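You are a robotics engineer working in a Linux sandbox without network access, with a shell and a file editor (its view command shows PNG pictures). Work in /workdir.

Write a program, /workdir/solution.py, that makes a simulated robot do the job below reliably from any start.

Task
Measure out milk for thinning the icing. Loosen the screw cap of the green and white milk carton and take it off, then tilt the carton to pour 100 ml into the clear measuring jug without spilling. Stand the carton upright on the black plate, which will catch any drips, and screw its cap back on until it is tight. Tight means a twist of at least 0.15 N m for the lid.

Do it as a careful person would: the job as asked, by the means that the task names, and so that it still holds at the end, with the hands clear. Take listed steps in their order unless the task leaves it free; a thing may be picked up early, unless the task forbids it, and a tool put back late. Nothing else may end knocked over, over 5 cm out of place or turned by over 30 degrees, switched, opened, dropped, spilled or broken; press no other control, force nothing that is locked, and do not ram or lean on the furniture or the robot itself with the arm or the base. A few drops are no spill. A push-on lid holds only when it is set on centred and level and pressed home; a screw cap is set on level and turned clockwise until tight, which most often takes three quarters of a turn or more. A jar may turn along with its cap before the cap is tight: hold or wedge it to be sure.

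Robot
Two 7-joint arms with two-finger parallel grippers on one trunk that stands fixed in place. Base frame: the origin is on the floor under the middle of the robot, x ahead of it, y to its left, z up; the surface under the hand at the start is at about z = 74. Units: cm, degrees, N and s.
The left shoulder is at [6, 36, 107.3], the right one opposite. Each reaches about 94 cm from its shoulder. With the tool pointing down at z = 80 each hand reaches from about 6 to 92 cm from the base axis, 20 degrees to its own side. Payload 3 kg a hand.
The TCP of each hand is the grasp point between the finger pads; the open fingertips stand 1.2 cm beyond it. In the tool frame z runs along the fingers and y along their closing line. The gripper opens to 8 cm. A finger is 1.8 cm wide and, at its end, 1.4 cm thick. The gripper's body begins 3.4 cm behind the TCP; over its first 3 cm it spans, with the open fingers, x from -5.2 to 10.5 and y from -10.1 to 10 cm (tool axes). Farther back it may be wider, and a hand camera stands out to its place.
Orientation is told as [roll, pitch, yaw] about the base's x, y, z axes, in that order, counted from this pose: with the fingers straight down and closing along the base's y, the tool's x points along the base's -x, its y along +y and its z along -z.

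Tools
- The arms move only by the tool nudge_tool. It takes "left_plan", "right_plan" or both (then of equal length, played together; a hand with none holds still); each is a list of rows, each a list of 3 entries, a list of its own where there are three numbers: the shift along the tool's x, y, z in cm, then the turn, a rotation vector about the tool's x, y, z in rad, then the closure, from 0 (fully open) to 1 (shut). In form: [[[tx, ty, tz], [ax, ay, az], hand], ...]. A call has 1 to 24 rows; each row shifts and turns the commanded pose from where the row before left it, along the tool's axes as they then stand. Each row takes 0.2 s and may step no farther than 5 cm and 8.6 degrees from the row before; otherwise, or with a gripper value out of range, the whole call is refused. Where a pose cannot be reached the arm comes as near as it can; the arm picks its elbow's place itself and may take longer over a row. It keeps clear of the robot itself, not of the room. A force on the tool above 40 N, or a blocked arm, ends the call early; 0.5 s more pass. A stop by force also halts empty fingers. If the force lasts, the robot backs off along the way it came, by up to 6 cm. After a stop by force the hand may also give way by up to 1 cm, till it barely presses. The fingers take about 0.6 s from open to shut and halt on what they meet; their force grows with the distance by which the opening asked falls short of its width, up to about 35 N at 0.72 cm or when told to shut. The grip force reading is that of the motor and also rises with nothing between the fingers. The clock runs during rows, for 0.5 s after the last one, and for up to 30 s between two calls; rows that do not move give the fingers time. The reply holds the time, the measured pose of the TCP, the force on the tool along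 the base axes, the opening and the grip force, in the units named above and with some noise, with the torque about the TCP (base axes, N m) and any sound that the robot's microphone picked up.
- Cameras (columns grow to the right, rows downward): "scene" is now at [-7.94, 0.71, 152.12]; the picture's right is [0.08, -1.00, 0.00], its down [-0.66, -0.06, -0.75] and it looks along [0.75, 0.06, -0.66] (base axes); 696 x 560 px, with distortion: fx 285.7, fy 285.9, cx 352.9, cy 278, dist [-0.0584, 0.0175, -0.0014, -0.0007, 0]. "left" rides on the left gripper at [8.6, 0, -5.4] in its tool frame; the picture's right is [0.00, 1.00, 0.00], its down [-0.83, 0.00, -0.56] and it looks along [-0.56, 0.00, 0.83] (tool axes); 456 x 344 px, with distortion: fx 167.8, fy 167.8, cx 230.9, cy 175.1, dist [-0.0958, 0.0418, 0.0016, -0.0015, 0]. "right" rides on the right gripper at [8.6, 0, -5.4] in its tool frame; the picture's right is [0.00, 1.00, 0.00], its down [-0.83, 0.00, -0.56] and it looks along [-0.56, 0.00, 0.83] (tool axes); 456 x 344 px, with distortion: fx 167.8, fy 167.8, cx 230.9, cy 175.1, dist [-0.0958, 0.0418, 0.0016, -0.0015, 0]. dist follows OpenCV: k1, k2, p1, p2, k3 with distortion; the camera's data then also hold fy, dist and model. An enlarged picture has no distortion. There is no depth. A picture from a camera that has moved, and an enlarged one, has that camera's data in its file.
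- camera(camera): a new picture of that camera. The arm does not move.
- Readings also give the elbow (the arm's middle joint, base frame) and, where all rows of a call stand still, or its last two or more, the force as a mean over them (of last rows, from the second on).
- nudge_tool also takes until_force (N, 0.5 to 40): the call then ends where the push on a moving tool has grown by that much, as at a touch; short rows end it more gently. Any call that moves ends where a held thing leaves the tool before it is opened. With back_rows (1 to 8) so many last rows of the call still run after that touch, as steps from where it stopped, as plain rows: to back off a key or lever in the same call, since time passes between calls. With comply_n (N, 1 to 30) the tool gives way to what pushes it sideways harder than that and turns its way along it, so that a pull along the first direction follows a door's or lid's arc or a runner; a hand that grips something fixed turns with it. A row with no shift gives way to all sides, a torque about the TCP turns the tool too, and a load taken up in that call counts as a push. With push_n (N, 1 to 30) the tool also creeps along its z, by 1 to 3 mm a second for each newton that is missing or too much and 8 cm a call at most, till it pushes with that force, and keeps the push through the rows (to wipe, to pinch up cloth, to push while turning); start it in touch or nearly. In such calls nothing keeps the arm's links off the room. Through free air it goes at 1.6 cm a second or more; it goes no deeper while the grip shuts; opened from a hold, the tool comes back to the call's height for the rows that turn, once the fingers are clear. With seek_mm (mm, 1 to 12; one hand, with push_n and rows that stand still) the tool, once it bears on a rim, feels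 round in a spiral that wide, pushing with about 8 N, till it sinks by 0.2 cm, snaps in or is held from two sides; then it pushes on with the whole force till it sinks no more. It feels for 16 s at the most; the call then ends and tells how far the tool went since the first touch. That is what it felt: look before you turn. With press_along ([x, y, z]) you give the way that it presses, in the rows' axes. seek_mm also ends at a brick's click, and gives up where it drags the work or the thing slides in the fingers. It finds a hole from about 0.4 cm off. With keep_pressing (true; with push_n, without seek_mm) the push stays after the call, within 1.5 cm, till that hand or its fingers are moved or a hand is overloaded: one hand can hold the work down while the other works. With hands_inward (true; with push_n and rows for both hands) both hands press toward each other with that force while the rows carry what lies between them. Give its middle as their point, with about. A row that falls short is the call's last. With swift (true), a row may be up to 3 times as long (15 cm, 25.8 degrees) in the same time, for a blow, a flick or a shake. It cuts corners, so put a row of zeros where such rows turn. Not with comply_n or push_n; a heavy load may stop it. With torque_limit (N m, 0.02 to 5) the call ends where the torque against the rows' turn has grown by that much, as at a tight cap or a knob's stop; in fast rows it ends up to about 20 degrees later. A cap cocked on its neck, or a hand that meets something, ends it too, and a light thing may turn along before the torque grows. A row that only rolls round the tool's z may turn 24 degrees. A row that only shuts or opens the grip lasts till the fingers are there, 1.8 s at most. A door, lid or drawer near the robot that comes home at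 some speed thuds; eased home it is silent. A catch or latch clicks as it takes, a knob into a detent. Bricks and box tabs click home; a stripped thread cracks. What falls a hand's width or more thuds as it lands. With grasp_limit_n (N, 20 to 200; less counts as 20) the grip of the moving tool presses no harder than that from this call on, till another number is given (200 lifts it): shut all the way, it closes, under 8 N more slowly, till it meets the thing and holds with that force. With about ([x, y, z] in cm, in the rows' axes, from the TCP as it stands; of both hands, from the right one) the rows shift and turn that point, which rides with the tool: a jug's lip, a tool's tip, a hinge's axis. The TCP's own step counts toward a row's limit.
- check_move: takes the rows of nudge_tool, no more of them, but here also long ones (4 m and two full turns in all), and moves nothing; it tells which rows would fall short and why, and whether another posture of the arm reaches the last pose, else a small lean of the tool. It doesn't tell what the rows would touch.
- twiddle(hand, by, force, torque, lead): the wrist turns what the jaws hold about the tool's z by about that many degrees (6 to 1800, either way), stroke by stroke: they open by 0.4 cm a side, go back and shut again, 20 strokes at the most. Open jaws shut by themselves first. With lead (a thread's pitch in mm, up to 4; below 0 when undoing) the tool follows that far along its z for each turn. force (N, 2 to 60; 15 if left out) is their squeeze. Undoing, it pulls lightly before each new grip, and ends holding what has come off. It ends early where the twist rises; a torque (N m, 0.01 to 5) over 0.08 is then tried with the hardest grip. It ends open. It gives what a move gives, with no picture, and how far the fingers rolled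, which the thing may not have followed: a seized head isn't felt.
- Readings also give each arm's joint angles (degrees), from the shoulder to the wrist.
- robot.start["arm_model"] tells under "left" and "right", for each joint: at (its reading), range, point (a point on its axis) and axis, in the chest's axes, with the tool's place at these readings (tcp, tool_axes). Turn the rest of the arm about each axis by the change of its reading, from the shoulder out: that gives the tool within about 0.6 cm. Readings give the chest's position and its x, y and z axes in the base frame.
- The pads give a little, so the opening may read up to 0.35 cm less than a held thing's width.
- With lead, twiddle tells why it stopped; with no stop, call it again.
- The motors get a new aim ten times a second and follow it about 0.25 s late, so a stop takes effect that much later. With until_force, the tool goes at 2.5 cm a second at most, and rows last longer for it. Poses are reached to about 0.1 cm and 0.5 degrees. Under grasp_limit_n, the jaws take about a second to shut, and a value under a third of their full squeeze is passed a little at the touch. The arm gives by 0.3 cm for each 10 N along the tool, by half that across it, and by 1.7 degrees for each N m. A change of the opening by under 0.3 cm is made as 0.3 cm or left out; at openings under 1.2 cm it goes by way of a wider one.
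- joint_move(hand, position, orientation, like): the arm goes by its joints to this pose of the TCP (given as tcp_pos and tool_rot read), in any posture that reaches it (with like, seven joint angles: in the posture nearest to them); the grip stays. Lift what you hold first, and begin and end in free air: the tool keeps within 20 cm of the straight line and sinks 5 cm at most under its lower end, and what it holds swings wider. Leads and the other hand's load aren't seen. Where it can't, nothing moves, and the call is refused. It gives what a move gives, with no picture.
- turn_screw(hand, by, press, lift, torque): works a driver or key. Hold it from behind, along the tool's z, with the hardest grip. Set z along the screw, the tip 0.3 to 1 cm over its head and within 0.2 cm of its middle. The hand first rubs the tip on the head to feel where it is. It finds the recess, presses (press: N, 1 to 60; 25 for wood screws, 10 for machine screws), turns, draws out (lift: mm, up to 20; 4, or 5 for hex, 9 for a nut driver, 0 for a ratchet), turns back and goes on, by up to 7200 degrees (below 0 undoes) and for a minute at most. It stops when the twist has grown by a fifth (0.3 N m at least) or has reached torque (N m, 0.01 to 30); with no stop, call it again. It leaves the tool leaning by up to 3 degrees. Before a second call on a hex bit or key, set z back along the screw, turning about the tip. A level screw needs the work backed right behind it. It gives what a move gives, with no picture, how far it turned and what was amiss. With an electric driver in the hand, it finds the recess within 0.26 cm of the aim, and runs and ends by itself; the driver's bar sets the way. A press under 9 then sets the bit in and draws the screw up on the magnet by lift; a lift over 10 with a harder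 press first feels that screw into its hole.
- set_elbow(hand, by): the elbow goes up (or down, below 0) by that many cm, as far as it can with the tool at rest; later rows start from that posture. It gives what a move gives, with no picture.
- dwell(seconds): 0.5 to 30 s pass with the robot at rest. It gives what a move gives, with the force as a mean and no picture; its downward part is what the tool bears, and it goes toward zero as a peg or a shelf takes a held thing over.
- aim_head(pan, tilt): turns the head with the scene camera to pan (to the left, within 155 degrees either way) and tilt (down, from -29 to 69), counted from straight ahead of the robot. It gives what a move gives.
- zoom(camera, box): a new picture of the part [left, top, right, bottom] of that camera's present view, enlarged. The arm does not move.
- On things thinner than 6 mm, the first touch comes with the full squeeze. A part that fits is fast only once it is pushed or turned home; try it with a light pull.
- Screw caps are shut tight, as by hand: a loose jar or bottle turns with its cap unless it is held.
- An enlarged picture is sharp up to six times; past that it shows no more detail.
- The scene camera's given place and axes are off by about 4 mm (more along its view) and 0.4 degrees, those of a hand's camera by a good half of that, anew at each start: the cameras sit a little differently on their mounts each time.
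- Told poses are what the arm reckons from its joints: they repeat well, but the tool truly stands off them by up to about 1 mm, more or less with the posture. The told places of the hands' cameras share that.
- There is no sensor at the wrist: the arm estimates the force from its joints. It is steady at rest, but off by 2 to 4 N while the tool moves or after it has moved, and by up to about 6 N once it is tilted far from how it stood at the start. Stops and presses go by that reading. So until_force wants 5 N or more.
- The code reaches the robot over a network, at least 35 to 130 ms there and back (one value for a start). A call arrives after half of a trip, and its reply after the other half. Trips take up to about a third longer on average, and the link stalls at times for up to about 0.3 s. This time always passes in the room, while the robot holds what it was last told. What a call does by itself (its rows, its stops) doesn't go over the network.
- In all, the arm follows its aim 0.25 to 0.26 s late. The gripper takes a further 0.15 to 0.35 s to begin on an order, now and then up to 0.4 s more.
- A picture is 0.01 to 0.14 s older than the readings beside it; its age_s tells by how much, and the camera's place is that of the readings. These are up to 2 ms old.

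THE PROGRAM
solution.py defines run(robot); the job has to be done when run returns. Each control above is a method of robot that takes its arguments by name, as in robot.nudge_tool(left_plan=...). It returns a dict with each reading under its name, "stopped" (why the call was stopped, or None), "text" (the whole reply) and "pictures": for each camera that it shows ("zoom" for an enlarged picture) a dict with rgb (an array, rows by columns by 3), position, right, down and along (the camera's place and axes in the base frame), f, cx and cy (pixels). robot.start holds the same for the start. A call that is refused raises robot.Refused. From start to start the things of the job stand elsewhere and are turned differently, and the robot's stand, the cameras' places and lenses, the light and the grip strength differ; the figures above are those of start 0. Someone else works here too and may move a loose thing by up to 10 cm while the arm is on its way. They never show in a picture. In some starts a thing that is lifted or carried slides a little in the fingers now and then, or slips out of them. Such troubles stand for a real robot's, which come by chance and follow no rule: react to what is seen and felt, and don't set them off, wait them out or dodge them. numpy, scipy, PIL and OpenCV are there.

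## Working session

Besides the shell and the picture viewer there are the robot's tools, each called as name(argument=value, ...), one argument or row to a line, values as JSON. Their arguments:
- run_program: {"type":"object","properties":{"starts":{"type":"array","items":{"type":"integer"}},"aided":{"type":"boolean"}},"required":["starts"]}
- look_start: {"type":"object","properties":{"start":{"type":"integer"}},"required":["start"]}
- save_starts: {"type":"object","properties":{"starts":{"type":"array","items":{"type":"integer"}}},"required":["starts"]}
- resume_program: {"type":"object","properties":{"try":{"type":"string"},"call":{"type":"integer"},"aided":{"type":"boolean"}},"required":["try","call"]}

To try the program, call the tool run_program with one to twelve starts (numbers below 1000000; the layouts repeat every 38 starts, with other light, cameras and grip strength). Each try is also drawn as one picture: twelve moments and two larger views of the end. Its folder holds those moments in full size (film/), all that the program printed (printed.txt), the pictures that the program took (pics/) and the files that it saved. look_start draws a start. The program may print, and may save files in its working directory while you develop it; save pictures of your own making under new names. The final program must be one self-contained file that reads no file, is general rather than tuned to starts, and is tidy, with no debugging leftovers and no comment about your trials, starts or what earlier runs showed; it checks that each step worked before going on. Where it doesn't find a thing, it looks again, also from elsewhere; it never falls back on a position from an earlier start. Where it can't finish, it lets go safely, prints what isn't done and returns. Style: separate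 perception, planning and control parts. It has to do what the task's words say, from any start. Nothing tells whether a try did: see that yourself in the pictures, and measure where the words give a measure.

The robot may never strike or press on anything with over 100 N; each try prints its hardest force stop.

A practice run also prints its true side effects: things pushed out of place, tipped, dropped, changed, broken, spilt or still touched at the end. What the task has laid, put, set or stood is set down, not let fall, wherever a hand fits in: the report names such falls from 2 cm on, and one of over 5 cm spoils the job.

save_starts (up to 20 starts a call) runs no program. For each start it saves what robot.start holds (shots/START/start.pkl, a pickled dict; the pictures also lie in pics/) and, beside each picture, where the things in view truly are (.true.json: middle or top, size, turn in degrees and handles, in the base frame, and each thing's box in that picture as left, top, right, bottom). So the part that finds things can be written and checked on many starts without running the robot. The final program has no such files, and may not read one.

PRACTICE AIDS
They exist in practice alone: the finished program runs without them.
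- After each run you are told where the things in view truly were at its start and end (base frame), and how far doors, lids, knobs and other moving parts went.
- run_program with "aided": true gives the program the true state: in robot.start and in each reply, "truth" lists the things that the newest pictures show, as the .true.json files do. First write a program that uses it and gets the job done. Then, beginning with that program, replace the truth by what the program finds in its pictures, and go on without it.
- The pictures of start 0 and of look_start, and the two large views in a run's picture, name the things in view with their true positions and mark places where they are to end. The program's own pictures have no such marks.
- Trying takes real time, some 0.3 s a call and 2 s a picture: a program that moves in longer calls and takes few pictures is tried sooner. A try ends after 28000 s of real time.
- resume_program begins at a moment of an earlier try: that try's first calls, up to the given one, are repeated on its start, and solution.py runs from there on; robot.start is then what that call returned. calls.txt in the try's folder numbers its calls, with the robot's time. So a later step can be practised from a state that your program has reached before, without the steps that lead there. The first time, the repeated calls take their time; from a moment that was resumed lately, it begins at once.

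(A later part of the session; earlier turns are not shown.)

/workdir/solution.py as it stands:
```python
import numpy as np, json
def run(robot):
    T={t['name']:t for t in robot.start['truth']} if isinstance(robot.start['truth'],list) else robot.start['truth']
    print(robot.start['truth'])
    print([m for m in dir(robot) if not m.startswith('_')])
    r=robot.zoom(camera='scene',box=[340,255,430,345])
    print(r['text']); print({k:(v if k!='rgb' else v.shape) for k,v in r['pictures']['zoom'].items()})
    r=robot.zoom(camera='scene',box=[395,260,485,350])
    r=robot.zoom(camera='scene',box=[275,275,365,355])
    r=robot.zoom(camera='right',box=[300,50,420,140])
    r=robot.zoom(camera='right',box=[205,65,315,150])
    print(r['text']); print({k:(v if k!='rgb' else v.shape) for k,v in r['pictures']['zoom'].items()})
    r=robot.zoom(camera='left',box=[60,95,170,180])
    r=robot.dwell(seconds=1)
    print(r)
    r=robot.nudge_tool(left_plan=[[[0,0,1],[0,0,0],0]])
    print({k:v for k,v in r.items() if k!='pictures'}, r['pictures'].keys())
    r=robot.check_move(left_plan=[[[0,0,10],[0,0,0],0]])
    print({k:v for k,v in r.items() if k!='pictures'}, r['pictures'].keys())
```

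run_program(
  starts=[0],
  aided=true,
)

```text
start 0: the program ran to its end; ended at 3 s after 9 calls; force stops 0; side effects: none; picture: runs/003_start0/film.png
truly, at the start (base frame, cm): milk carton middle [56.0, -3.6, 85.6], turned 13.0 degrees; measuring jug middle [60.8, -22.5, 81.2], turned -93.0 degrees; side plate middle [57.7, 18.1, 75.0], turned -179.0 degrees; lid middle [56.0, -3.6, 97.1], turned 13.0 degrees
truly, at the end (base frame, cm): milk carton middle [56.0, -3.6, 85.6], turned 13.0 degrees; measuring jug middle [60.8, -22.5, 81.2], turned -93.0 degrees; side plate middle [57.7, 18.1, 75.0], turned -179.0 degrees; lid middle [56.0, -3.6, 97.1], turned 13.0 degrees
ot: [0.0, 0.0, 0.0]\nright_ft_force: [-0.8, 0.2, 0.1]\nright_moment: [-0.02, -0.08, 0.01]\nright_opening: 8.01\nright_grip_force: 0.0\nright_joint angles: [5.2, -2.1, 2.2, 100.6, 0.1, 81.4, 7.4]\nright_elbow: [13.01, -34.99, 139.2]\nleft joints allow a turn about the tool's z of: [230.0, -110.0]\nchest position: [0.0, 0.01, 107.29]\nchest axes: [[1.0, 0.0, 0.0], [0.0, 1.0, 0.0], [0.0, 0.0, 1.0]]\nhead pan, tilt: [4.8, 41.5]", 'time_s': 3.0, 'left_tcp_pos': [50.07, 23.34, 119.46], 'left_tool_rot': [0.0, 0.0, 0.0], 'left_ft_force': [1.3, 0.6, 0.0], 'left_moment': [-0.02, 0.09, 0.15], 'left_opening': 8.01, 'left_grip_force': 0.0, 'left_joint angles': [5.7, -18.8, 8.9, 120.2, 2.9, 78.4, 13.5], 'left_elbow': [3.41, 35.0, 139.79], 'right_tcp_pos': [60.65, -28.87, 120.92], 'right_tool_rot': [0.0, 0.0, 0.0], 'right_ft_force': [-0.8, 0.2, 0.1], 'right_moment': [-0.02, -0.08, 0.01], 'right_opening': 8.01, 'right_grip_force': 0.0, 'right_joint angles': [5.2, -2.1, 2.2, 100.6, 0.1, 81.4, 7.4], 'right_elbow': [13.01, -34.99, 139.2], "left joints allow a turn about the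 tool's z of": [230.0, -110.0], 'chest position': [0.0, 0.01, 107.29], 'chest axes': [[1.0, 0.0, 0.0], [0.0, 1.0, 0.0], [0.0, 0.0, 1.0]], 'head pan, tilt': [4.8, 41.5], 'truth': [{'name': 'milk carton', 'centre': [56.0, -3.6, 85.6], 'size': [6.9, 6.9, 23.3], 'yaw': 13.0, 'tilt': 0, 'foot_top_z': [74.0, 97.3]}, {'name': 'measuring jug', 'centre': [60.8, -22.5, 81.2], 'size': [17.3, 12.0, 14.5], 'yaw': -93.0, 'tilt': 0, 'foot_top_z': [74.0, 88.5], 'handles': [[60.5, -30.5, 82.0]]}, {'name': 'side plate', 'centre': [57.7, 18.1, 75.0], 'size': [20.0, 19.7, 2.0], 'yaw': -179.0, 'tilt': 0, 'foot_top_z': [74.0, 76.0]}, {'name': 'lid', 'centre': [56.0, -3.6, 97.1], 'size': [2.7, 2.7, 1.1], 'yaw': 13.0, 'tilt': 0, 'foot_top_z': [96.5, 97.6]}]} dict_keys([])
{'stopped': None, 'text': 'every row is in reach', 'every row is in reach': '', 'truth': [{'name': 'milk carton', 'centre': [56.0, -3.6, 85.6], 'size': [6.9, 6.9, 23.3], 'yaw': 13.0, 'tilt': 0, 'foot_top_z': [74.0, 97.3]}, {'name': 'measuring jug', 'centre': [60.8, -22.5, 81.2], 'size': [17.3, 12.0, 14.5], 'yaw': -93.0, 'tilt': 0, 'foot_top_z': [74.0, 88.5], 'handles': [[60.5, -30.5, 82.0]]}, {'name': 'side plate', 'centre': [57.7, 18.1, 75.0], 'size': [20.0, 19.7, 2.0], 'yaw': -179.0, 'tilt': 0, 'foot_top_z': [74.0, 76.0]}, {'name': 'lid', 'centre': [56.0, -3.6, 97.1], 'size': [2.7, 2.7, 1.1], 'yaw': 13.0, 'tilt': 0, 'foot_top_z': [96.5, 97.6]}]} dict_keys([])
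```

```bash
cd /workdir; ls -R runs/003_start0; cut -c1-900 runs/003_start0/printed.txt | head -60; cat runs/003_start0/calls.txt; cat runs/003_start0/pics/001*.json
```

```text
runs/003_start0:
calls.txt
film
film.png
pics
printed.txt
solution.py

runs/003_start0/film:
00_0s.png
01_0s.png
02_0s.png
03_0s.png
04_0s.png
05_0s.png
06_3s.png
07_3s.png
08_3s.png
09_3s.png
10_3s.png
11_3s.png

runs/003_start0/pics:
000_left.json
000_left.png
000_right.json
000_right.png
000_scene.json
000_scene.png
001_zoom.json
001_zoom.png
002_zoom.json
002_zoom.png
003_zoom.json
003_zoom.png
004_zoom.json
004_zoom.png
005_zoom.json
005_zoom.png
006_zoom.json
006_zoom.png
[{'name': 'milk carton', 'centre': [56.0, -3.6, 85.6], 'size': [6.9, 6.9, 23.3], 'yaw': 13.0, 'tilt': 0, 'foot_top_z': [74.0, 97.3]}, {'name': 'measuring jug', 'centre': [60.8, -22.5, 81.2], 'size': [17.3, 12.0, 14.5], 'yaw': -93.0, 'tilt': 0, 'foot_top_z': [74.0, 88.5], 'handles': [[60.5, -30.5, 82.0]]}, {'name': 'side plate', 'centre': [57.7, 18.1, 75.0], 'size': [20.0, 19.7, 2.0], 'yaw': -179.0, 'tilt': 0, 'foot_top_z': [74.0, 76.0]}, {'name': 'lid', 'centre': [56.0, -3.6, 97.1], 'size': [2.7, 2.7, 1.1], 'yaw': 13.0, 'tilt': 0, 'foot_top_z': [96.5, 97.6]}]
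['Refused', 'start']
6.20 times; it has an f, cx and cy of its own
{'position': array([ -7.94,   0.71, 152.12]), 'right': array([ 0.0838, -0.9965,  0.    ]), 'down': array([-0.6603, -0.0556, -0.7489]), 'along': array([ 0.7463,  0.0628, -0.6627]), 'f': 1771.8, 'cx': 146.7, 'cy': 143.0, 'age_s': 0.038, 'rgb': (562, 696, 3)}
3.81 times; it has an f, cx and cy of its own
{'position': array([ 52.05, -28.85, 126.35]), 'right': array([1.4e-03, 1.0e+00, 4.0e-04]), 'down': array([ 0.8273, -0.0014,  0.5617]), 'along': array([ 5.617e-01, -4.000e-04, -8.273e-01]), 'f': 638.5, 'cx': 109.8, 'cy': 442.7, 'age_s': 0.048, 'rgb': (347, 456, 3)}
{'stopped': None, 'text': 'time_s: 2.2\nleft_tcp_pos: [50.07, 23.35, 120.47]\nleft_tool_rot: [0.0, 0.0, 0.0]\nleft_ft_force: [0.0, 0.0, -0.1]\nleft_mean force: [0.03, 0.01, -0.19]\nleft_moment: [-0.02, 0.0, 0.01]\nleft_opening: 8.01\nleft_grip_force: 0.1\nleft_joint angles: [5.6, -18.8, 8.8, 118.8, 2.9, 79.8, 13.5]\nleft_elbow: [3.41, 35.0, 139.79]\nright_tcp_pos: [60.65, -28.87, 120.92]\nright_tool_rot: [0.0, 0.0, 0.0]\nright_ft_force: [-0.6, 0.0, 0.2]\nright_mean force: [-0.61, 0.13, 0.08]\nright_moment: [-0.01, -0.06, 0.02]\nright_opening: 8.01\nright_grip_force: 0.1\nright_joint angles: [5.2, -2.1, 2.2, 100.6, 0.1, 81.4, 7.4]\nright_elbow: [13.01, -34.99, 139.2]\nchest position: [0.0, 0.01, 107.29]\nchest axes: [[1.0, 0.0, 0.0], [0.0, 1.0, 0.0], [0.0, 0.0, 1.0]]\nhead pan, tilt: [4.8, 41.5]', 'time_s': 2.2, 'left_tcp_pos': [50.07, 23.35, 120.47], 'left_tool_rot': [0.0, 0.0, 0.0], 'le
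{'stopped': None, 'text': "time_s: 3.0\nleft_tcp_pos: [50.07, 23.34, 119.46]\nleft_tool_rot: [0.0, 0.0, 0.0]\nleft_ft_force: [1.3, 0.6, 0.0]\nleft_moment: [-0.02, 0.09, 0.15]\nleft_opening: 8.01\nleft_grip_force: 0.0\nleft_joint angles: [5.7, -18.8, 8.9, 120.2, 2.9, 78.4, 13.5]\nleft_elbow: [3.41, 35.0, 139.79]\nright_tcp_pos: [60.65, -28.87, 120.92]\nright_tool_rot: [0.0, 0.0, 0.0]\nright_ft_force: [-0.8, 0.2, 0.1]\nright_moment: [-0.02, -0.08, 0.01]\nright_opening: 8.01\nright_grip_force: 0.0\nright_joint angles: [5.2, -2.1, 2.2, 100.6, 0.1, 81.4, 7.4]\nright_elbow: [13.01, -34.99, 139.2]\nleft joints allow a turn about the tool's z of: [230.0, -110.0]\nchest position: [0.0, 0.01, 107.29]\nchest axes: [[1.0, 0.0, 0.0], [0.0, 1.0, 0.0], [0.0, 0.0, 1.0]]\nhead pan, tilt: [4.8, 41.5]", 'time_s': 3.0, 'left_tcp_pos': [50.07, 23.34, 119.46], 'left_tool_rot': [0.0, 0.0, 0.0], 'left_ft_force'
{'stopped': None, 'text': 'every row is in reach', 'every row is in reach': '', 'truth': [{'name': 'milk carton', 'centre': [56.0, -3.6, 85.6], 'size': [6.9, 6.9, 23.3], 'yaw': 13.0, 'tilt': 0, 'foot_top_z': [74.0, 97.3]}, {'name': 'measuring jug', 'centre': [60.8, -22.5, 81.2], 'size': [17.3, 12.0, 14.5], 'yaw': -93.0, 'tilt': 0, 'foot_top_z': [74.0, 88.5], 'handles': [[60.5, -30.5, 82.0]]}, {'name': 'side plate', 'centre': [57.7, 18.1, 75.0], 'size': [20.0, 19.7, 2.0], 'yaw': -179.0, 'tilt': 0, 'foot_top_z': [74.0, 76.0]}, {'name': 'lid', 'centre': [56.0, -3.6, 97.1], 'size': [2.7, 2.7, 1.1], 'yaw': 13.0, 'tilt': 0, 'foot_top_z': [96.5, 97.6]}]} dict_keys([])
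1 0.1 s zoom
2 0.2 s zoom
3 0.3 s zoom
4 0.4 s zoom
5 0.5 s zoom
6 0.6 s zoom
7 2.2 s dwell
8 3.0 s nudge_tool
9 3.1 s check_move
{"position": [-7.94, 0.71, 152.12], "right": [0.0838, -0.9965, 0.0], "down": [-0.6603, -0.0556, -0.7489], "along": [0.7463, 0.0628, -0.6627], "f": 1771.8, "cx": 146.7, "cy": 143.0, "age_s": 0.038}
```

```bash
cd /workdir; python3 -c "
import cv2, numpy as np
a=[cv2.imread(f'runs/003_start0/pics/00{i}_zoom.png') for i in range(1,7)]
print([x.shape for x in a])
def pad(x): 
    o=np.zeros((570,696,3),np.uint8); o[:x.shape[0],:x.shape[1]]=x; return o
cv2.imwrite('tmp/a.png',np.vstack([np.hstack([pad(x) for x in a[:3]]),np.hstack([pad(x) for x in a[3:]])[:360]]))
"
```

```text
[(562, 696, 3), (562, 696, 3), (562, 696, 3), (347, 456, 3), (347, 456, 3), (347, 456, 3)]
```

View /workdir/tmp/a.png

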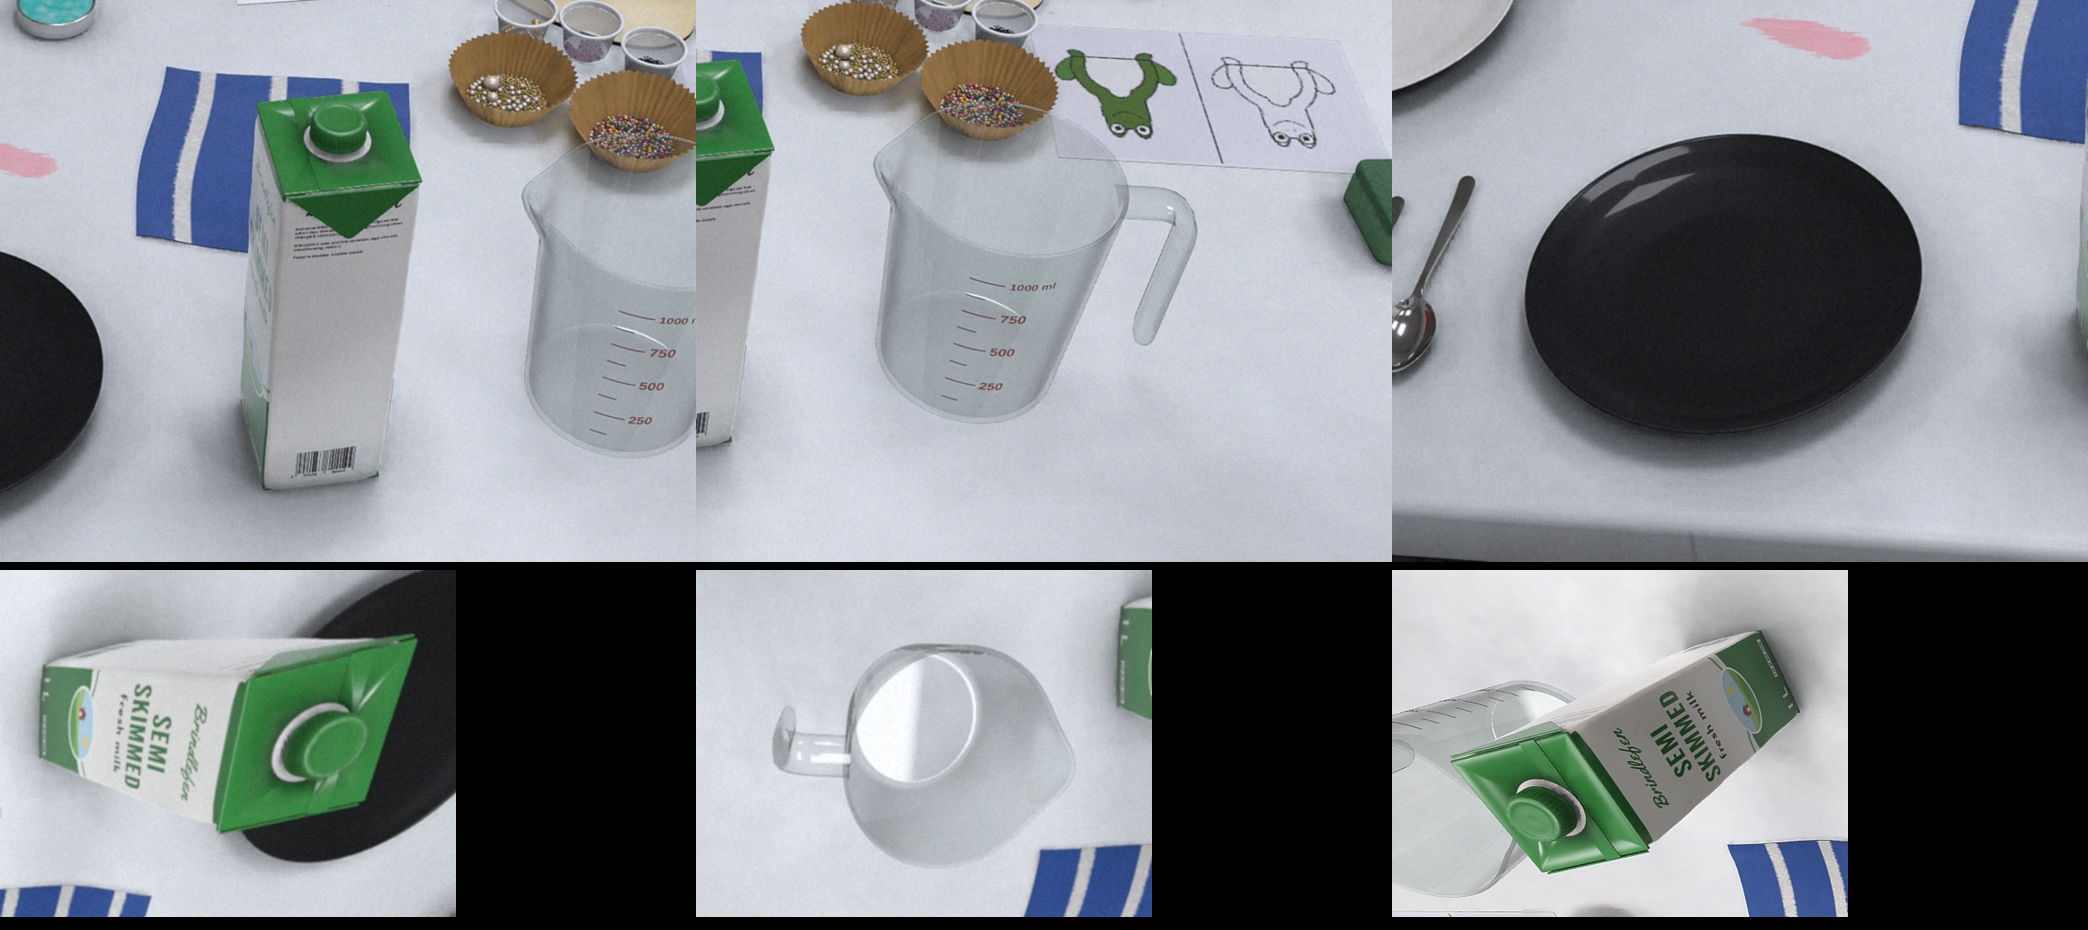

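View /workdir/runs/003_start0/film.png

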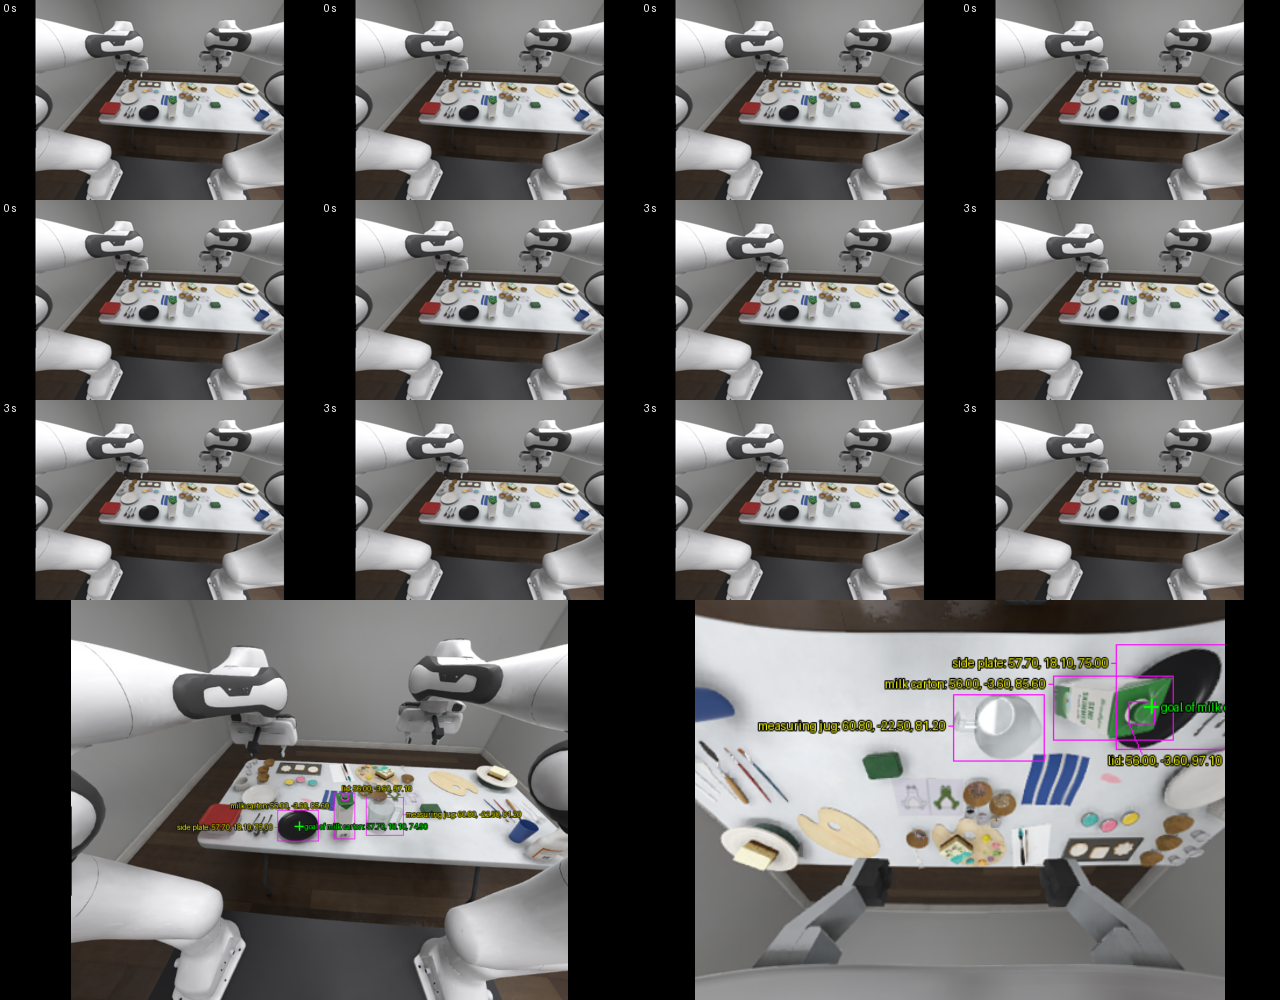

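```bash
cd /workdir; mkdir -p dev; cat > dev/kin.py <<'EOF'
import numpy as np, pickle, json
from scipy.spatial.transform import Rotation as Rot
def rotv(v): return Rot.from_rotvec(v).as_matrix()
def axrot(a,t):
    x,y,z=a; c,s=np.cos(t),np.sin(t); C=1-c
    return np.array([[c+x*x*C,x*y*C-z*s,x*z*C+y*s],[y*x*C+z*s,c+y*y*C,y*z*C-x*s],[z*x*C-y*s,z*y*C+x*s,c+z*z*C]])
class Arm:
    def __init__(s,start,side):
        m=start['arm_model'][side]; o=np.array(start['chest position'])
        s.at=np.array(m['at']); s.lim=np.array(m['range']); s.P=np.array(m['point'])+o
        s.A=np.array(m['axis']); s.A/=np.linalg.norm(s.A,axis=1)[:,None]
        s.tcp=np.array(m['tcp'])+o; s.R=Rot.from_matrix(np.array(m['tool_axes']).T).as_matrix()
    def fk(s,q):
        R=np.eye(3); t=np.zeros(3); P=[];A=[]
        for i in range(7):
            p=R@s.P[i]+t; a=R@s.A[i]; P.append(p);A.append(a)
            Q=axrot(a,np.radians(q[i]-s.at[i])); R=Q@R; t=Q@(t-p)+p
        return R@s.tcp+t,R@s.R,np.array(P),np.array(A)
    def jac(s,p,P,A): return np.vstack([np.cross(A,p-P).T/30,A.T])
    def ik(s,p,R,q,it=60,margin=0):
        q=np.array(q,float)
        for k in range(it):
            pp,RR,P,A=s.fk(q)
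            e=np.r_[(p-pp)/30,Rot.from_matrix(R@RR.T).as_rotvec()]
            if np.linalg.norm(e)<3e-4: return q,True
            J=s.jac(pp,P,A)
            d=J.T@np.linalg.solve(J@J.T+1e-3*np.eye(6),e)
            d*=min(1,0.4/np.abs(d).max())
            q=np.clip(q+np.degrees(d),s.lim[:,0]+margin,s.lim[:,1]-margin)
        return q,False
def side_R(psi,pitch=0,roll=0):
    c,s=np.cos(np.radians(psi)),np.sin(np.radians(psi))
    z=np.array([c,s,0]);x=np.array([0,0,1.]);y=np.cross(z,x)
    R=np.c_[x,y,z]
    return R@axrot([0,1,0],np.radians(-pitch))@axrot([0,0,1],np.radians(roll))
def load(s):
    d=pickle.load(open(f'/workdir/shots/{s}/start.pkl','rb'))
    T={}
    for c in ('scene','left','right'):
        for th in json.load(open(f'/workdir/shots/{s}/pics/000_{c}.true.json'))['things']:
            if th['name']=='side plate' and 'side plate' in T and T['side plate']['centre'][1]<th['centre'][1]: continue
            T[th['name']]=th
    return d,T
EOF
cat > dev/k1.py <<'EOF'
from kin import *
np.set_printoptions(precision=0,suppress=True,linewidth=200)
d,T=load(0); A=Arm(d,'right'); rng=np.random.default_rng(0)
def sols(p,R,n=150):
    out=[]
    for i in range(n):
        q0=rng.uniform(A.lim[:,0],A.lim[:,1]); q0[0]=rng.uniform(-60,100); q0[1]=rng.uniform(-30,95); q0[3]=rng.uniform(40,150)
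        q,ok=A.ik(np.array(p),R,q0,margin=3)
        if ok:
            _,_,P,_=A.fk(q)
            if P[3][2]>100 and P[4][2]>84 and q[3]>27: out.append(np.r_[q,P[3],P[4]])
    return np.array(sorted(out,key=lambda r:(np.sign(r[4]),r[8])))
for p,psi in [((58,0,86),-45),((58,0,86),0),((58,0,86),35),((58,0,86),70),((74,19,87),39)]:
    print(p,psi); S=sols(p,side_R(psi))
    print(S[::max(1,len(S)//10)])
EOF
cd dev; time python3 k1.py
```

```text
(58, 0, 86) -45
[[   0.   93.   71.  100. -161.  143.  -59.   37.  -28.  103.   38.    9.   90.]
 [   9.   76.   59.   97. -132.  133.  -44.   36.  -24.  111.   39.   10.   92.]
 [  17.   66.   48.   96. -117.  125.  -38.   34.  -21.  115.   40.   11.   93.]
 [  24.   60.   38.   95. -108.  118.  -35.   32.  -19.  117.   40.   11.   93.]
 [  36.   54.   23.   95.  -96.  108.  -33.   29.  -16.  120.   40.   11.   93.]
 [  54.   51.    0.   95.  -83.   95.  -34.   24.  -12.  121.   40.   11.   93.]
 [-110.  -53.  161.   95.  -71.   85.  -36.   19.   -9.  120.   40.   11.   93.]
 [ -90.  -64.  135.   97.  -50.   70.  -43.   12.   -5.  116.   39.   10.   92.]
 [ 110.   96.  -72.  100.   -3.   54.  -69.    3.   -4.  101.   38.    9.   89.]
 [ 110.   96.  -72.  100.   -3.   54.  -69.    3.   -4.  101.   38.    9.   89.]
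 [ 109.   93.  -70.  100.   -7.   55.  -66.    3.   -4.  103.   38.    9.   90.]]
(58, 0, 86) 0
[[  -9.   58.   53.  128. -161.  100.  -42.   36.  -34.  120.   37.   -6.   93.]
 [  -9.   58.   53.  128. -161.  100.  -42.   36.  -34.  120.   37.   -6.   93.]
 [  -8.   57.   52.  128. -160.   99.  -41.   36.  -34.  120.   37.   -6.   93.]
 [   1.   49.   44.  127. -152.   95.  -34.   34.  -30.  123.   37.   -5.   93.]
 [  17.   41.   29.  126. -142.   88.  -25.   30.  -24.  126.   37.   -4.   94.]
 [  36.   37.   11.  125. -135.   81.  -18.   26.  -20.  128.   37.   -3.   94.]
 [  59.   37.  -12.  123. -127.   72.  -11.   21.  -15.  128.   37.   -2.   95.]
 [  75.   41.  -28.  122. -122.   64.   -7.   17.  -12.  126.   37.   -1.   95.]
 [  91.   50.  -45.  121. -116.   53.   -1.   11.   -8.  123.   37.   -0.   95.]
 [ 116.   96.  -77.  117.  -93.    9.   14.   -1.   -4.  102.   37.    2.   95.]
 [ 109.   74.  -65.  118. -104.   29.    9.    3.   -4.  113.   37.    1.   95.]]
(58, 0, 86) 35
[[ -83.  -59.  125.  129. -160.   66.   39.    9.   -6.  119.   38.   -7.   93.]
 [ 117.   96.  -68.  126. -149.   49.   71.   -1.   -5.  101.   36.   -5.   89.]
 [ 106.   72.  -61.  128. -155.   60.   51.    4.   -4.  113.   37.   -6.   92.]
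 [ -74.  -73.  119.  128. -154.   60.   52.    4.   -4.  113.   37.   -6.   91.]
 [ 107.   74.  -62.  128. -154.   60.   52.    4.   -4.  112.   37.   -6.   91.]
 [ 110.   80.  -64.  127. -152.   57.   57.    2.   -4.  109.   37.   -6.   91.]
 [ -47.   96.   68.  125.  149.   48.  -71.   33.  -54.  101.   46.  -19.   89.]
 [ -47.   96.   68.  125.  149.   48.  -71.   33.  -54.  101.   46.  -19.   89.]
 [ -47.   96.   68.  125.  149.   48.  -71.   33.  -54.  101.   46.  -19.   89.]
 [ -45.   90.   67.  126.  150.   51.  -66.   34.  -53.  104.   46.  -18.   90.]
 [ -44.   87.   66.  126.  150.   53.  -63.   34.  -53.  105.   46.  -18.   90.]
 [ 154.  -57. -127.  129.  160.   66.  -37.   35.  -43.  120.   44.  -16.   93.]]
(58, 0, 86) 70
[[-47.  96.  77. 117.  90.   9. -12.  33. -53. 102.  53. -20.  95.]
 [-24.  52.  47. 121. 114.  51.   1.  34. -42. 122.  51. -19.  95.]
 [ -9.  42.  31. 122. 120.  62.   6.  33. -36. 126.  50. -19.  95.]
 [  3.  39.  19. 123. 124.  69.  10.  32. -32. 127.  50. -19.  95.]
 [ 22.  36.   0. 124. 130.  77.  15.  30. -27. 128.  49. -19.  95.]
 [ 53.  41. -31. 126. 142.  89.  26.  25. -17. 126.  47. -18.  94.]
 [ 68.  49. -44. 127. 151.  96.  34.  22. -12. 124.  46. -18.  93.]
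 [ 71.  51. -47. 127. 154.  97.  36.  21. -11. 123.  46. -18.  93.]
 [ 78.  58. -52. 128. 160. 100.  42.  19.  -9. 120.  45. -17.  93.]
 [ 79.  59. -53. 128. 161. 101.  43.  18.  -8. 119.  45. -17.  92.]
 [ 79.  59. -53. 128. 161. 101.  43.  18.  -8. 119.  45. -17.  92.]]
(74, 19, 87) 39
[[-110.  -78.  130.   64. -160.   35.   33.   23.   -8.  109.   55.   10.   94.]
 [  72.   81.  -55.   64. -158.   33.   38.   22.   -8.  107.   55.   10.   94.]
 [-106.  -85.  119.   63. -156.   32.   42.   22.   -7.  106.   54.   11.   94.]
 [-102.  -96.  104.   61. -149.   27.   54.   20.   -7.  102.   53.   12.   92.]
 [  76.   90.  -67.   62. -153.   30.   47.   21.   -7.  104.   54.   11.   93.]
 [  76.   90.  -68.   62. -152.   30.   48.   21.   -7.  104.   54.   11.   93.]
 [  77.   92.  -71.   61. -151.   28.   50.   21.   -7.  103.   54.   11.   93.]
 [  -0.   96.   76.   61.  149.   27.  -54.   37.  -28.  102.   62.    0.   92.]
 [  -0.   96.   76.   61.  149.   27.  -54.   37.  -28.  102.   62.    0.   92.]
 [   1.   92.   71.   61.  151.   28.  -50.   37.  -28.  103.   62.    1.   93.]
 [   2.   88.   66.   62.  153.   30.  -46.   37.  -27.  105.   62.    1.   93.]
 [   4.   84.   59.   63.  156.   32.  -40.   37.  -27.  107.   62.    2.   94.]
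 [   5.   83.   58.   63.  157.   32.  -40.   37.  -26.  107.   61.    2.   94.]
 [   7.   79.   52.   64.  159.   34.  -35.   37.  -25.  108.   61.    2.   94.]
 [   9.   77.   49.   64.  161.   35.  -32.   37.  -25.  109.   61.    2.   94.]]
real	0m5.486s
user	0m5.579s
sys	0m0.032s
```

```bash
cd /workdir; cat > dev/lib.py <<'EOF'
import numpy as np, cv2, pickle, time
from scipy.spatial.transform import Rotation as Rot
np.set_printoptions(precision=2,suppress=True,linewidth=200)
R0=np.diag([-1.,1,-1])
def rotv(v): return Rot.from_rotvec(np.asarray(v,float)).as_matrix()
def rz(d): return rotv([0,0,np.radians(d)])
def side_R(psi,pitch=0,roll=0):
    c,s=np.cos(np.radians(psi)),np.sin(np.radians(psi))
    z=np.array([c,s,0]);x=np.array([0,0,1.]);y=np.cross(z,x)
    return rotv(z*np.radians(roll))@np.c_[x,y,z]@rotv([0,np.radians(-pitch),0])
def down_R(yaw): return rz(yaw)@R0
def rpy(R):
    import warnings
    with warnings.catch_warnings():
        warnings.simplefilter('ignore')
        return Rot.from_matrix(R@R0.T).as_euler('xyz',degrees=True)
class Rig:
    def __init__(s,robot):
        s.robot=robot; s.r=dict(robot.start); s.grip={h:(0.0 if s.r[h+'_opening']>7.9 else 1.0) for h in('left','right')}
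    def call(s,name,show=True,**kw):
        r=getattr(s.robot,name)(**kw); s.r.update(r); s.last=r
        if show and 'left_tcp_pos' in r:
            hs=[h for h in('left','right') if h+'_plan' in kw or kw.get('hand')==h] or ['left','right']
            for h in hs:
                print(name,'t',r['time_s'],h,r[h+'_tcp_pos'],r[h+'_tool_rot'],'q',r[h+'_joint angles'],'F',r.get(h+'_mean force',r[h+'_ft_force']),'M',r[h+'_moment'],'o',r[h+'_opening'],r[h+'_grip_force'],r['stopped'] or '')
            ex=[l for l in r['text'].split('\n') if not l.startswith(('left_','right_','chest','head','time_s','left joints','right joints'))]
            if ex: print('   >>',ex)
        return r
    def pose(s,h):
        return np.array(s.r[h+'_tcp_pos']),Rot.from_euler('xyz',s.r[h+'_tool_rot'],degrees=True).as_matrix()@R0
    def rows(s,h,poses,step=3.0,turn=6.0):
        p,R=s.pose(h); rows=[]
        for p1,R1 in poses:
            p1=p if p1 is None else np.array(p1,float); R1=R if R1 is None else R1
            w=Rot.from_matrix(R.T@R1).as_rotvec()
            n=max(1,int(np.ceil(max(np.linalg.norm(p1-p)/step,np.degrees(np.linalg.norm(w))/turn))))
            for i in range(n):
                rows.append([((R@rotv(w*i/n)).T@(p1-p)/n).tolist(),(w/n).tolist(),s.grip[h]])
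            p,R=p1,R1
        return rows
    def path(s,h,poses,step=3.0,turn=6.0,**kw):
        rows=s.rows(h,poses,step,turn)
        for i in range(0,len(rows),24):
            r=s.call('nudge_tool',**{h+'_plan':rows[i:i+24]},**kw)
            if r['stopped']: break
        return r
    def go(s,h,p=None,R=None,**kw): return s.path(h,[(p,R)],**kw)
    def hand(s,h,c,n=2,**kw):
        s.grip[h]=c
        return s.call('nudge_tool',**{h+'_plan':[[[0,0,0],[0,0,0],c]]*n},**kw)
    def cam(s,c): return s.call('camera',camera=c)['pictures'][c]
    def truth(s): return {t['name']:t for t in s.r['truth']}
def project(c,X):
    X=np.asarray(X,float)-c['position']; z=X@c['along']; x=X@c['right']/z; y=X@c['down']/z
    if 'dist' in c:
        k1,k2,p1,p2,k3=c['dist']; r2=x*x+y*y; g=1+k1*r2+k2*r2*r2+k3*r2**3
        x,y=x*g+2*p1*x*y+p2*(r2+2*x*x), y*g+p1*(r2+2*y*y)+2*p2*x*y
    return np.stack([c['cx']+c['f']*x,c['cy']+c.get('fy',c['f'])*y],-1)
CAM_P=np.array([8.6,0,-5.4]); CAM_R=np.array([[0,1,0],[-.827,0,-.562],[-.562,0,.827]]).T
def hand_cam(rig,h):
    p,R=rig.pose(h); c=dict(rig.robot.start['pictures'][h]) if h in rig.robot.start.get('pictures',{}) else dict(f=167.8,cx=228,cy=172)
    A=R@CAM_R; c.update(position=p+R@CAM_P,right=A[:,0],down=A[:,1],along=A[:,2]); return c
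def zoom_at(rig,name,c,X,half):
    u,v=project(c,X); W,H=(696,560) if name=='scene' else (456,344)
    hw=half; hh=half*H/W
    box=[int(max(0,u-hw)),int(max(0,v-hh)),int(min(W,u+hw)),int(min(H,v+hh))]
    return rig.call('zoom',camera=name,box=box)['pictures']['zoom']
EOF
cat > dev/e1.py <<'EOF'
def run(robot):
    g=Rig(robot); T=g.truth()
    C=np.array(T['milk carton']['centre']); psi=13
    u=np.array([np.cos(np.radians(psi)),np.sin(np.radians(psi)),0])
    g.go('left',[45,35,120])
    pre=np.r_[C[:2],112]-u*10
    g.call('joint_move',hand='right',position=pre.tolist(),orientation=rpy(side_R(psi)).tolist(),like=[40,10,0,125,-150,60,-15])
    print(g.pose('right')[1], side_R(psi))
    g.cam('scene')
    g.go('right',np.r_[C[:2],86]-u*10,side_R(psi))
    sc=g.cam('scene'); g.cam('right')
    # look at the right hand from the left
    g.go('left',[45,15,100],rotv([-0.9,0,0])@down_R(0))
    g.cam('left')
    zoom_at(g,'left',hand_cam(g,'left'),g.pose('right')[0],110)
    g.go('right',np.r_[C[:2],86]-u*2,side_R(psi),step=1.5)
    g.cam('right')
    g.go('right',np.r_[C[:2],86]-u*0.5,side_R(psi),step=0.5)
    zoom_at(g,'left',hand_cam(g,'left'),g.pose('right')[0],110)
    print(g.truth())
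    g.go('right',np.r_[C[:2],86]+u*1.0,side_R(psi),step=0.5)
    zoom_at(g,'left',hand_cam(g,'left'),g.pose('right')[0],110)
    print(g.truth())
EOF
cat dev/lib.py dev/e1.py > solution.py
```

```text
(no output)
```

run_program(
  starts=[0],
  aided=true,
)

```text
start 0: the program ran to its end; ended at 16 s after 15 calls; force stops 0; side effects: milk is still touched; picture: runs/004_start0/film.png
truly, at the start (base frame, cm): milk carton middle [56.0, -3.6, 85.6], turned 13.0 degrees; measuring jug middle [60.8, -22.5, 81.2], turned -93.0 degrees; side plate middle [57.7, 18.1, 75.0], turned -179.0 degrees; lid middle [56.0, -3.6, 97.1], turned 13.0 degrees
truly, at the end (base frame, cm): milk carton middle [57.0, -3.4, 85.8], turned 13.0 degrees; measuring jug middle [60.8, -22.5, 81.2], turned -93.0 degrees; side plate middle [57.7, 18.1, 75.0], turned -179.0 degrees; lid middle [57.9, -3.2, 97.2], turned 13.0 degrees; wiping cloth middle [79.2, -1.3, 74.1], its own corners [[87.6, -10.2, 74.2], [88.1, 6.7, 74.2], [71.3, 7.4, 74.1], [70.8, -9.5, 74.1]], 100% lying open; teaspoon middle [58.0, 33.5, 74.7], turned -180.0 degrees; baking case of sugar pearls middle [86.2, -16.7, 75.5], turned 90.0 degrees; teaspoon middle [56.2, 37.1, 74.7], turned 178.0 degrees; teaspoon middle [58.4, 40.7, 74.7], turned 176.0 degrees; portion cup of gold sugar shapes middle [93.4, -18.3, 75.5], turned 90.0 degrees; portion cup of pink sugar crystals middle [92.5, -22.8, 75.5], turned 90.0 degrees; pan of teal food paint middle [93.4, 15.0, 74.7], turned 78.0 degrees
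{'name': 'pan of teal food paint', 'centre': [93.4, 15.0, 74.7], 'size': [5.6, 5.6, 1.3], 'yaw': 78.0, 'tilt': 0, 'foot_top_z': [74.0, 75.3]}}
nudge_tool t 15.6 right [56.83, -3.37, 86.03] [-40.6, 90.0, 152.4] q [38.8, 31.5, 2.1, 134.3, -151.7, 77.8, -7.6] F [-3.2, -1.5, 1.9] M [0.13, 0.44, -0.15] o 8.01 0.0 
{'milk carton': {'name': 'milk carton', 'centre': [56.9, -3.4, 85.8], 'size': [6.9, 6.9, 23.3], 'yaw': 13.0, 'tilt': 4, 'foot_top_z': [73.9, 97.7]}, 'measuring jug': {'name': 'measuring jug', 'centre': [60.8, -22.5, 81.2], 'size': [17.3, 12.0, 14.5], 'yaw': -93.0, 'tilt': 0, 'foot_top_z': [74.0, 88.5], 'handles': [[60.5, -30.5, 82.0]]}, 'side plate': {'name': 'side plate', 'centre': [57.7, 18.1, 75.0], 'size': [20.0, 19.7, 2.0], 'yaw': -179.0, 'tilt': 0, 'foot_top_z': [74.0, 76.0]}, 'lid': {'name': 'lid', 'centre': [57.8, -3.2, 97.2], 'size': [2.7, 2.7, 1.1], 'yaw': 13.0, 'tilt': 4, 'foot_top_z': [96.6, 97.9]}, 'wiping cloth': {'name': 'wiping cloth', 'centre': [79.2, -1.3, 74.1], 'corners': [[70.8, -9.5, 74.1], [87.6, -10.2, 74.2], [88.1, 6.7, 74.2], [71.3, 7.4, 74.1]], 'top_z': 74.2, 'own_corners': [[87.6, -10.2, 74.2], [88.1, 6.7, 74.2], [71.3, 7.4, 74.1], [70.8, -9.5, 74.1]], 'lies_open': 1.0}, 'teaspoon': {'name': 'teaspoon', 'centre': [58.4, 40.7, 74.7], 'size': [14.0, 2.9, 1.4], 'yaw': 176.0, 'tilt': 0, 'foot_top_z': [74.0, 75.4], 'handles': [[60.3, 40.6, 74.7]]}, 'baking case of sugar pearls': {'name': 'baking case of sugar pearls', 'centre': [86.2, -16.7, 75.5], 'size': [8.4, 8.2, 3.0], 'yaw': 90.0, 'tilt': 0, 'foot_top_z': [74.0, 76.9]}, 'baking case of rainbow sprinkles': {'name': 'baking case of rainbow sprinkles', 'centre': [82.4, -24.7, 75.5], 'size': [8.7, 8.5, 3.0], 'yaw': 90.0, 'tilt': 0, 'foot_top_z': [74.0, 77.0]}, 'portion cup of gold sugar shapes':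 {'name': 'portion cup of gold sugar shapes', 'centre': [93.4, -18.3, 75.5], 'size': [4.2, 4.1, 3.0], 'yaw': 90.0, 'tilt': 0, 'foot_top_z': [74.0, 77.0]}, 'portion cup of black sugar': {'name': 'portion cup of black sugar', 'centre': [89.7, -26.7, 75.5], 'size': [4.2, 4.1, 3.0], 'yaw': 90.0, 'tilt': 0, 'foot_top_z': [74.0, 77.0]}, 'portion cup of pink sugar crystals': {'name': 'portion cup of pink sugar crystals', 'centre': [92.5, -22.8, 75.5], 'size': [4.2, 4.1, 3.0], 'yaw': 90.0, 'tilt': 0, 'foot_top_z': [74.0, 77.0]}, 'pan of teal food paint': {'name': 'pan of teal food paint', 'centre': [93.4, 15.0, 74.7], 'size': [5.6, 5.6, 1.3], 'yaw': 78.0, 'tilt': 0, 'foot_top_z': [74.0, 75.3]}}
```

```bash
cd /workdir; cat > dev/mont.py <<'EOF'
import sys, cv2, numpy as np, glob
# usage: mont.py out cols height files...
out,cols,H=sys.argv[1],int(sys.argv[2]),int(sys.argv[3]); ims=[]
for f in sys.argv[4:]:
    im=cv2.imread(f); s=H/im.shape[0]; im=cv2.resize(im,None,fx=s,fy=s,interpolation=cv2.INTER_AREA if s<1 else cv2.INTER_CUBIC)
    cv2.putText(im,f.split('/')[-1][:-4],(4,16),0,0.5,(0,0,255),1); ims.append(im)
W=max(i.shape[1] for i in ims)
def pad(x):
    o=np.zeros((H,W,3),np.uint8); o[:min(H,x.shape[0]),:x.shape[1]]=x[:H]; return o
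ims=[pad(i) for i in ims]
while len(ims)%cols: ims.append(np.zeros((H,W,3),np.uint8))
cv2.imwrite(out,np.vstack([np.hstack(ims[i:i+cols]) for i in range(0,len(ims),cols)]))
EOF
cut -c1-260 runs/004_start0/printed.txt; ls runs/004_start0/pics/*.png; python3 dev/mont.py tmp/a.png 4 400 $(ls runs/004_start0/pics/*.png | tail -n +4)
```

```text
nudge_tool t 1.6 left [44.95, 35.03, 120.06] [-0.1, -0.1, -0.1] q [1.5, -30.8, -0.1, 129.9, 0.0, 80.7, 1.3] F [2.2, 0.0, -0.4] M [0.06, 0.19, 0.09] o 8.01 0.1 
joint_move t 5.6 right [46.23, -5.86, 112.0] [-29.2, 90.0, 163.9] q [41.7, -21.4, 3.4, 154.1, -137.3, 50.6, -28.8] F [-0.6, -1.3, -0.8] M [0.22, 0.24, -0.16] o 8.01 0.2 
[[ 0.    0.23  0.97]
 [-0.   -0.97  0.23]
 [ 1.   -0.   -0.  ]] [[ 0.    0.22  0.97]
 [ 0.   -0.97  0.22]
 [ 1.    0.    0.  ]]
nudge_tool t 8.1 right [46.23, -5.84, 85.93] [-99.3, 90.0, 93.8] q [43.1, 25.4, 7.0, 150.6, -143.7, 88.4, -4.8] F [-0.7, -2.2, -0.8] M [0.22, 0.22, -0.15] o 8.01 0.1 
nudge_tool t 11.0 left [45.0, 15.05, 100.03] [-51.7, -0.1, 0.2] q [24.4, -13.1, -10.0, 151.0, 68.8, 51.9, -35.8] F [2.9, -1.2, 0.2] M [0.04, 0.12, -0.45] o 8.01 0.0 
nudge_tool t 13.0 right [54.12, -4.07, 86.07] [-114.1, 90.0, 78.8] q [39.8, 29.5, 3.1, 138.9, -150.1, 80.7, -7.0] F [-1.6, -2.9, 0.5] M [0.13, 0.33, -0.14] o 8.01 0.0 
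nudge_tool t 14.3 right [55.53, -3.74, 85.96] [-100.1, 90.0, 92.9] q [39.3, 30.6, 2.5, 136.6, -151.0, 79.4, -7.3] F [-0.5, -1.9, 0.4] M [-0.05, 0.32, -0.07] o 8.01 0.1 
{'milk carton': {'name': 'milk carton', 'centre': [56.0, -3.6, 85.6], 'size': [6.9, 6.9, 23.3], 'yaw': 13.0, 'tilt': 0, 'foot_top_z': [74.0, 97.3]}, 'measuring jug': {'name': 'measuring jug', 'centre': [60.8, -22.5, 81.2], 'size': [17.3, 12.0, 14.5], 'yaw': -9
nudge_tool t 15.6 right [56.83, -3.37, 86.03] [-40.6, 90.0, 152.4] q [38.8, 31.5, 2.1, 134.3, -151.7, 77.8, -7.6] F [-3.2, -1.5, 1.9] M [0.13, 0.44, -0.15] o 8.01 0.0 
{'milk carton': {'name': 'milk carton', 'centre': [56.9, -3.4, 85.8], 'size': [6.9, 6.9, 23.3], 'yaw': 13.0, 'tilt': 4, 'foot_top_z': [73.9, 97.7]}, 'measuring jug': {'name': 'measuring jug', 'centre': [60.8, -22.5, 81.2], 'size': [17.3, 12.0, 14.5], 'yaw': -9
runs/004_start0/pics/000_left.png
runs/004_start0/pics/000_right.png
runs/004_start0/pics/000_scene.png
runs/004_start0/pics/004_scene.png
runs/004_start0/pics/006_scene.png
runs/004_start0/pics/007_right.png
runs/004_start0/pics/009_left.png
runs/004_start0/pics/010_zoom.png
runs/004_start0/pics/012_right.png
runs/004_start0/pics/015_zoom.png
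runs/004_start0/pics/017_zoom.png
```

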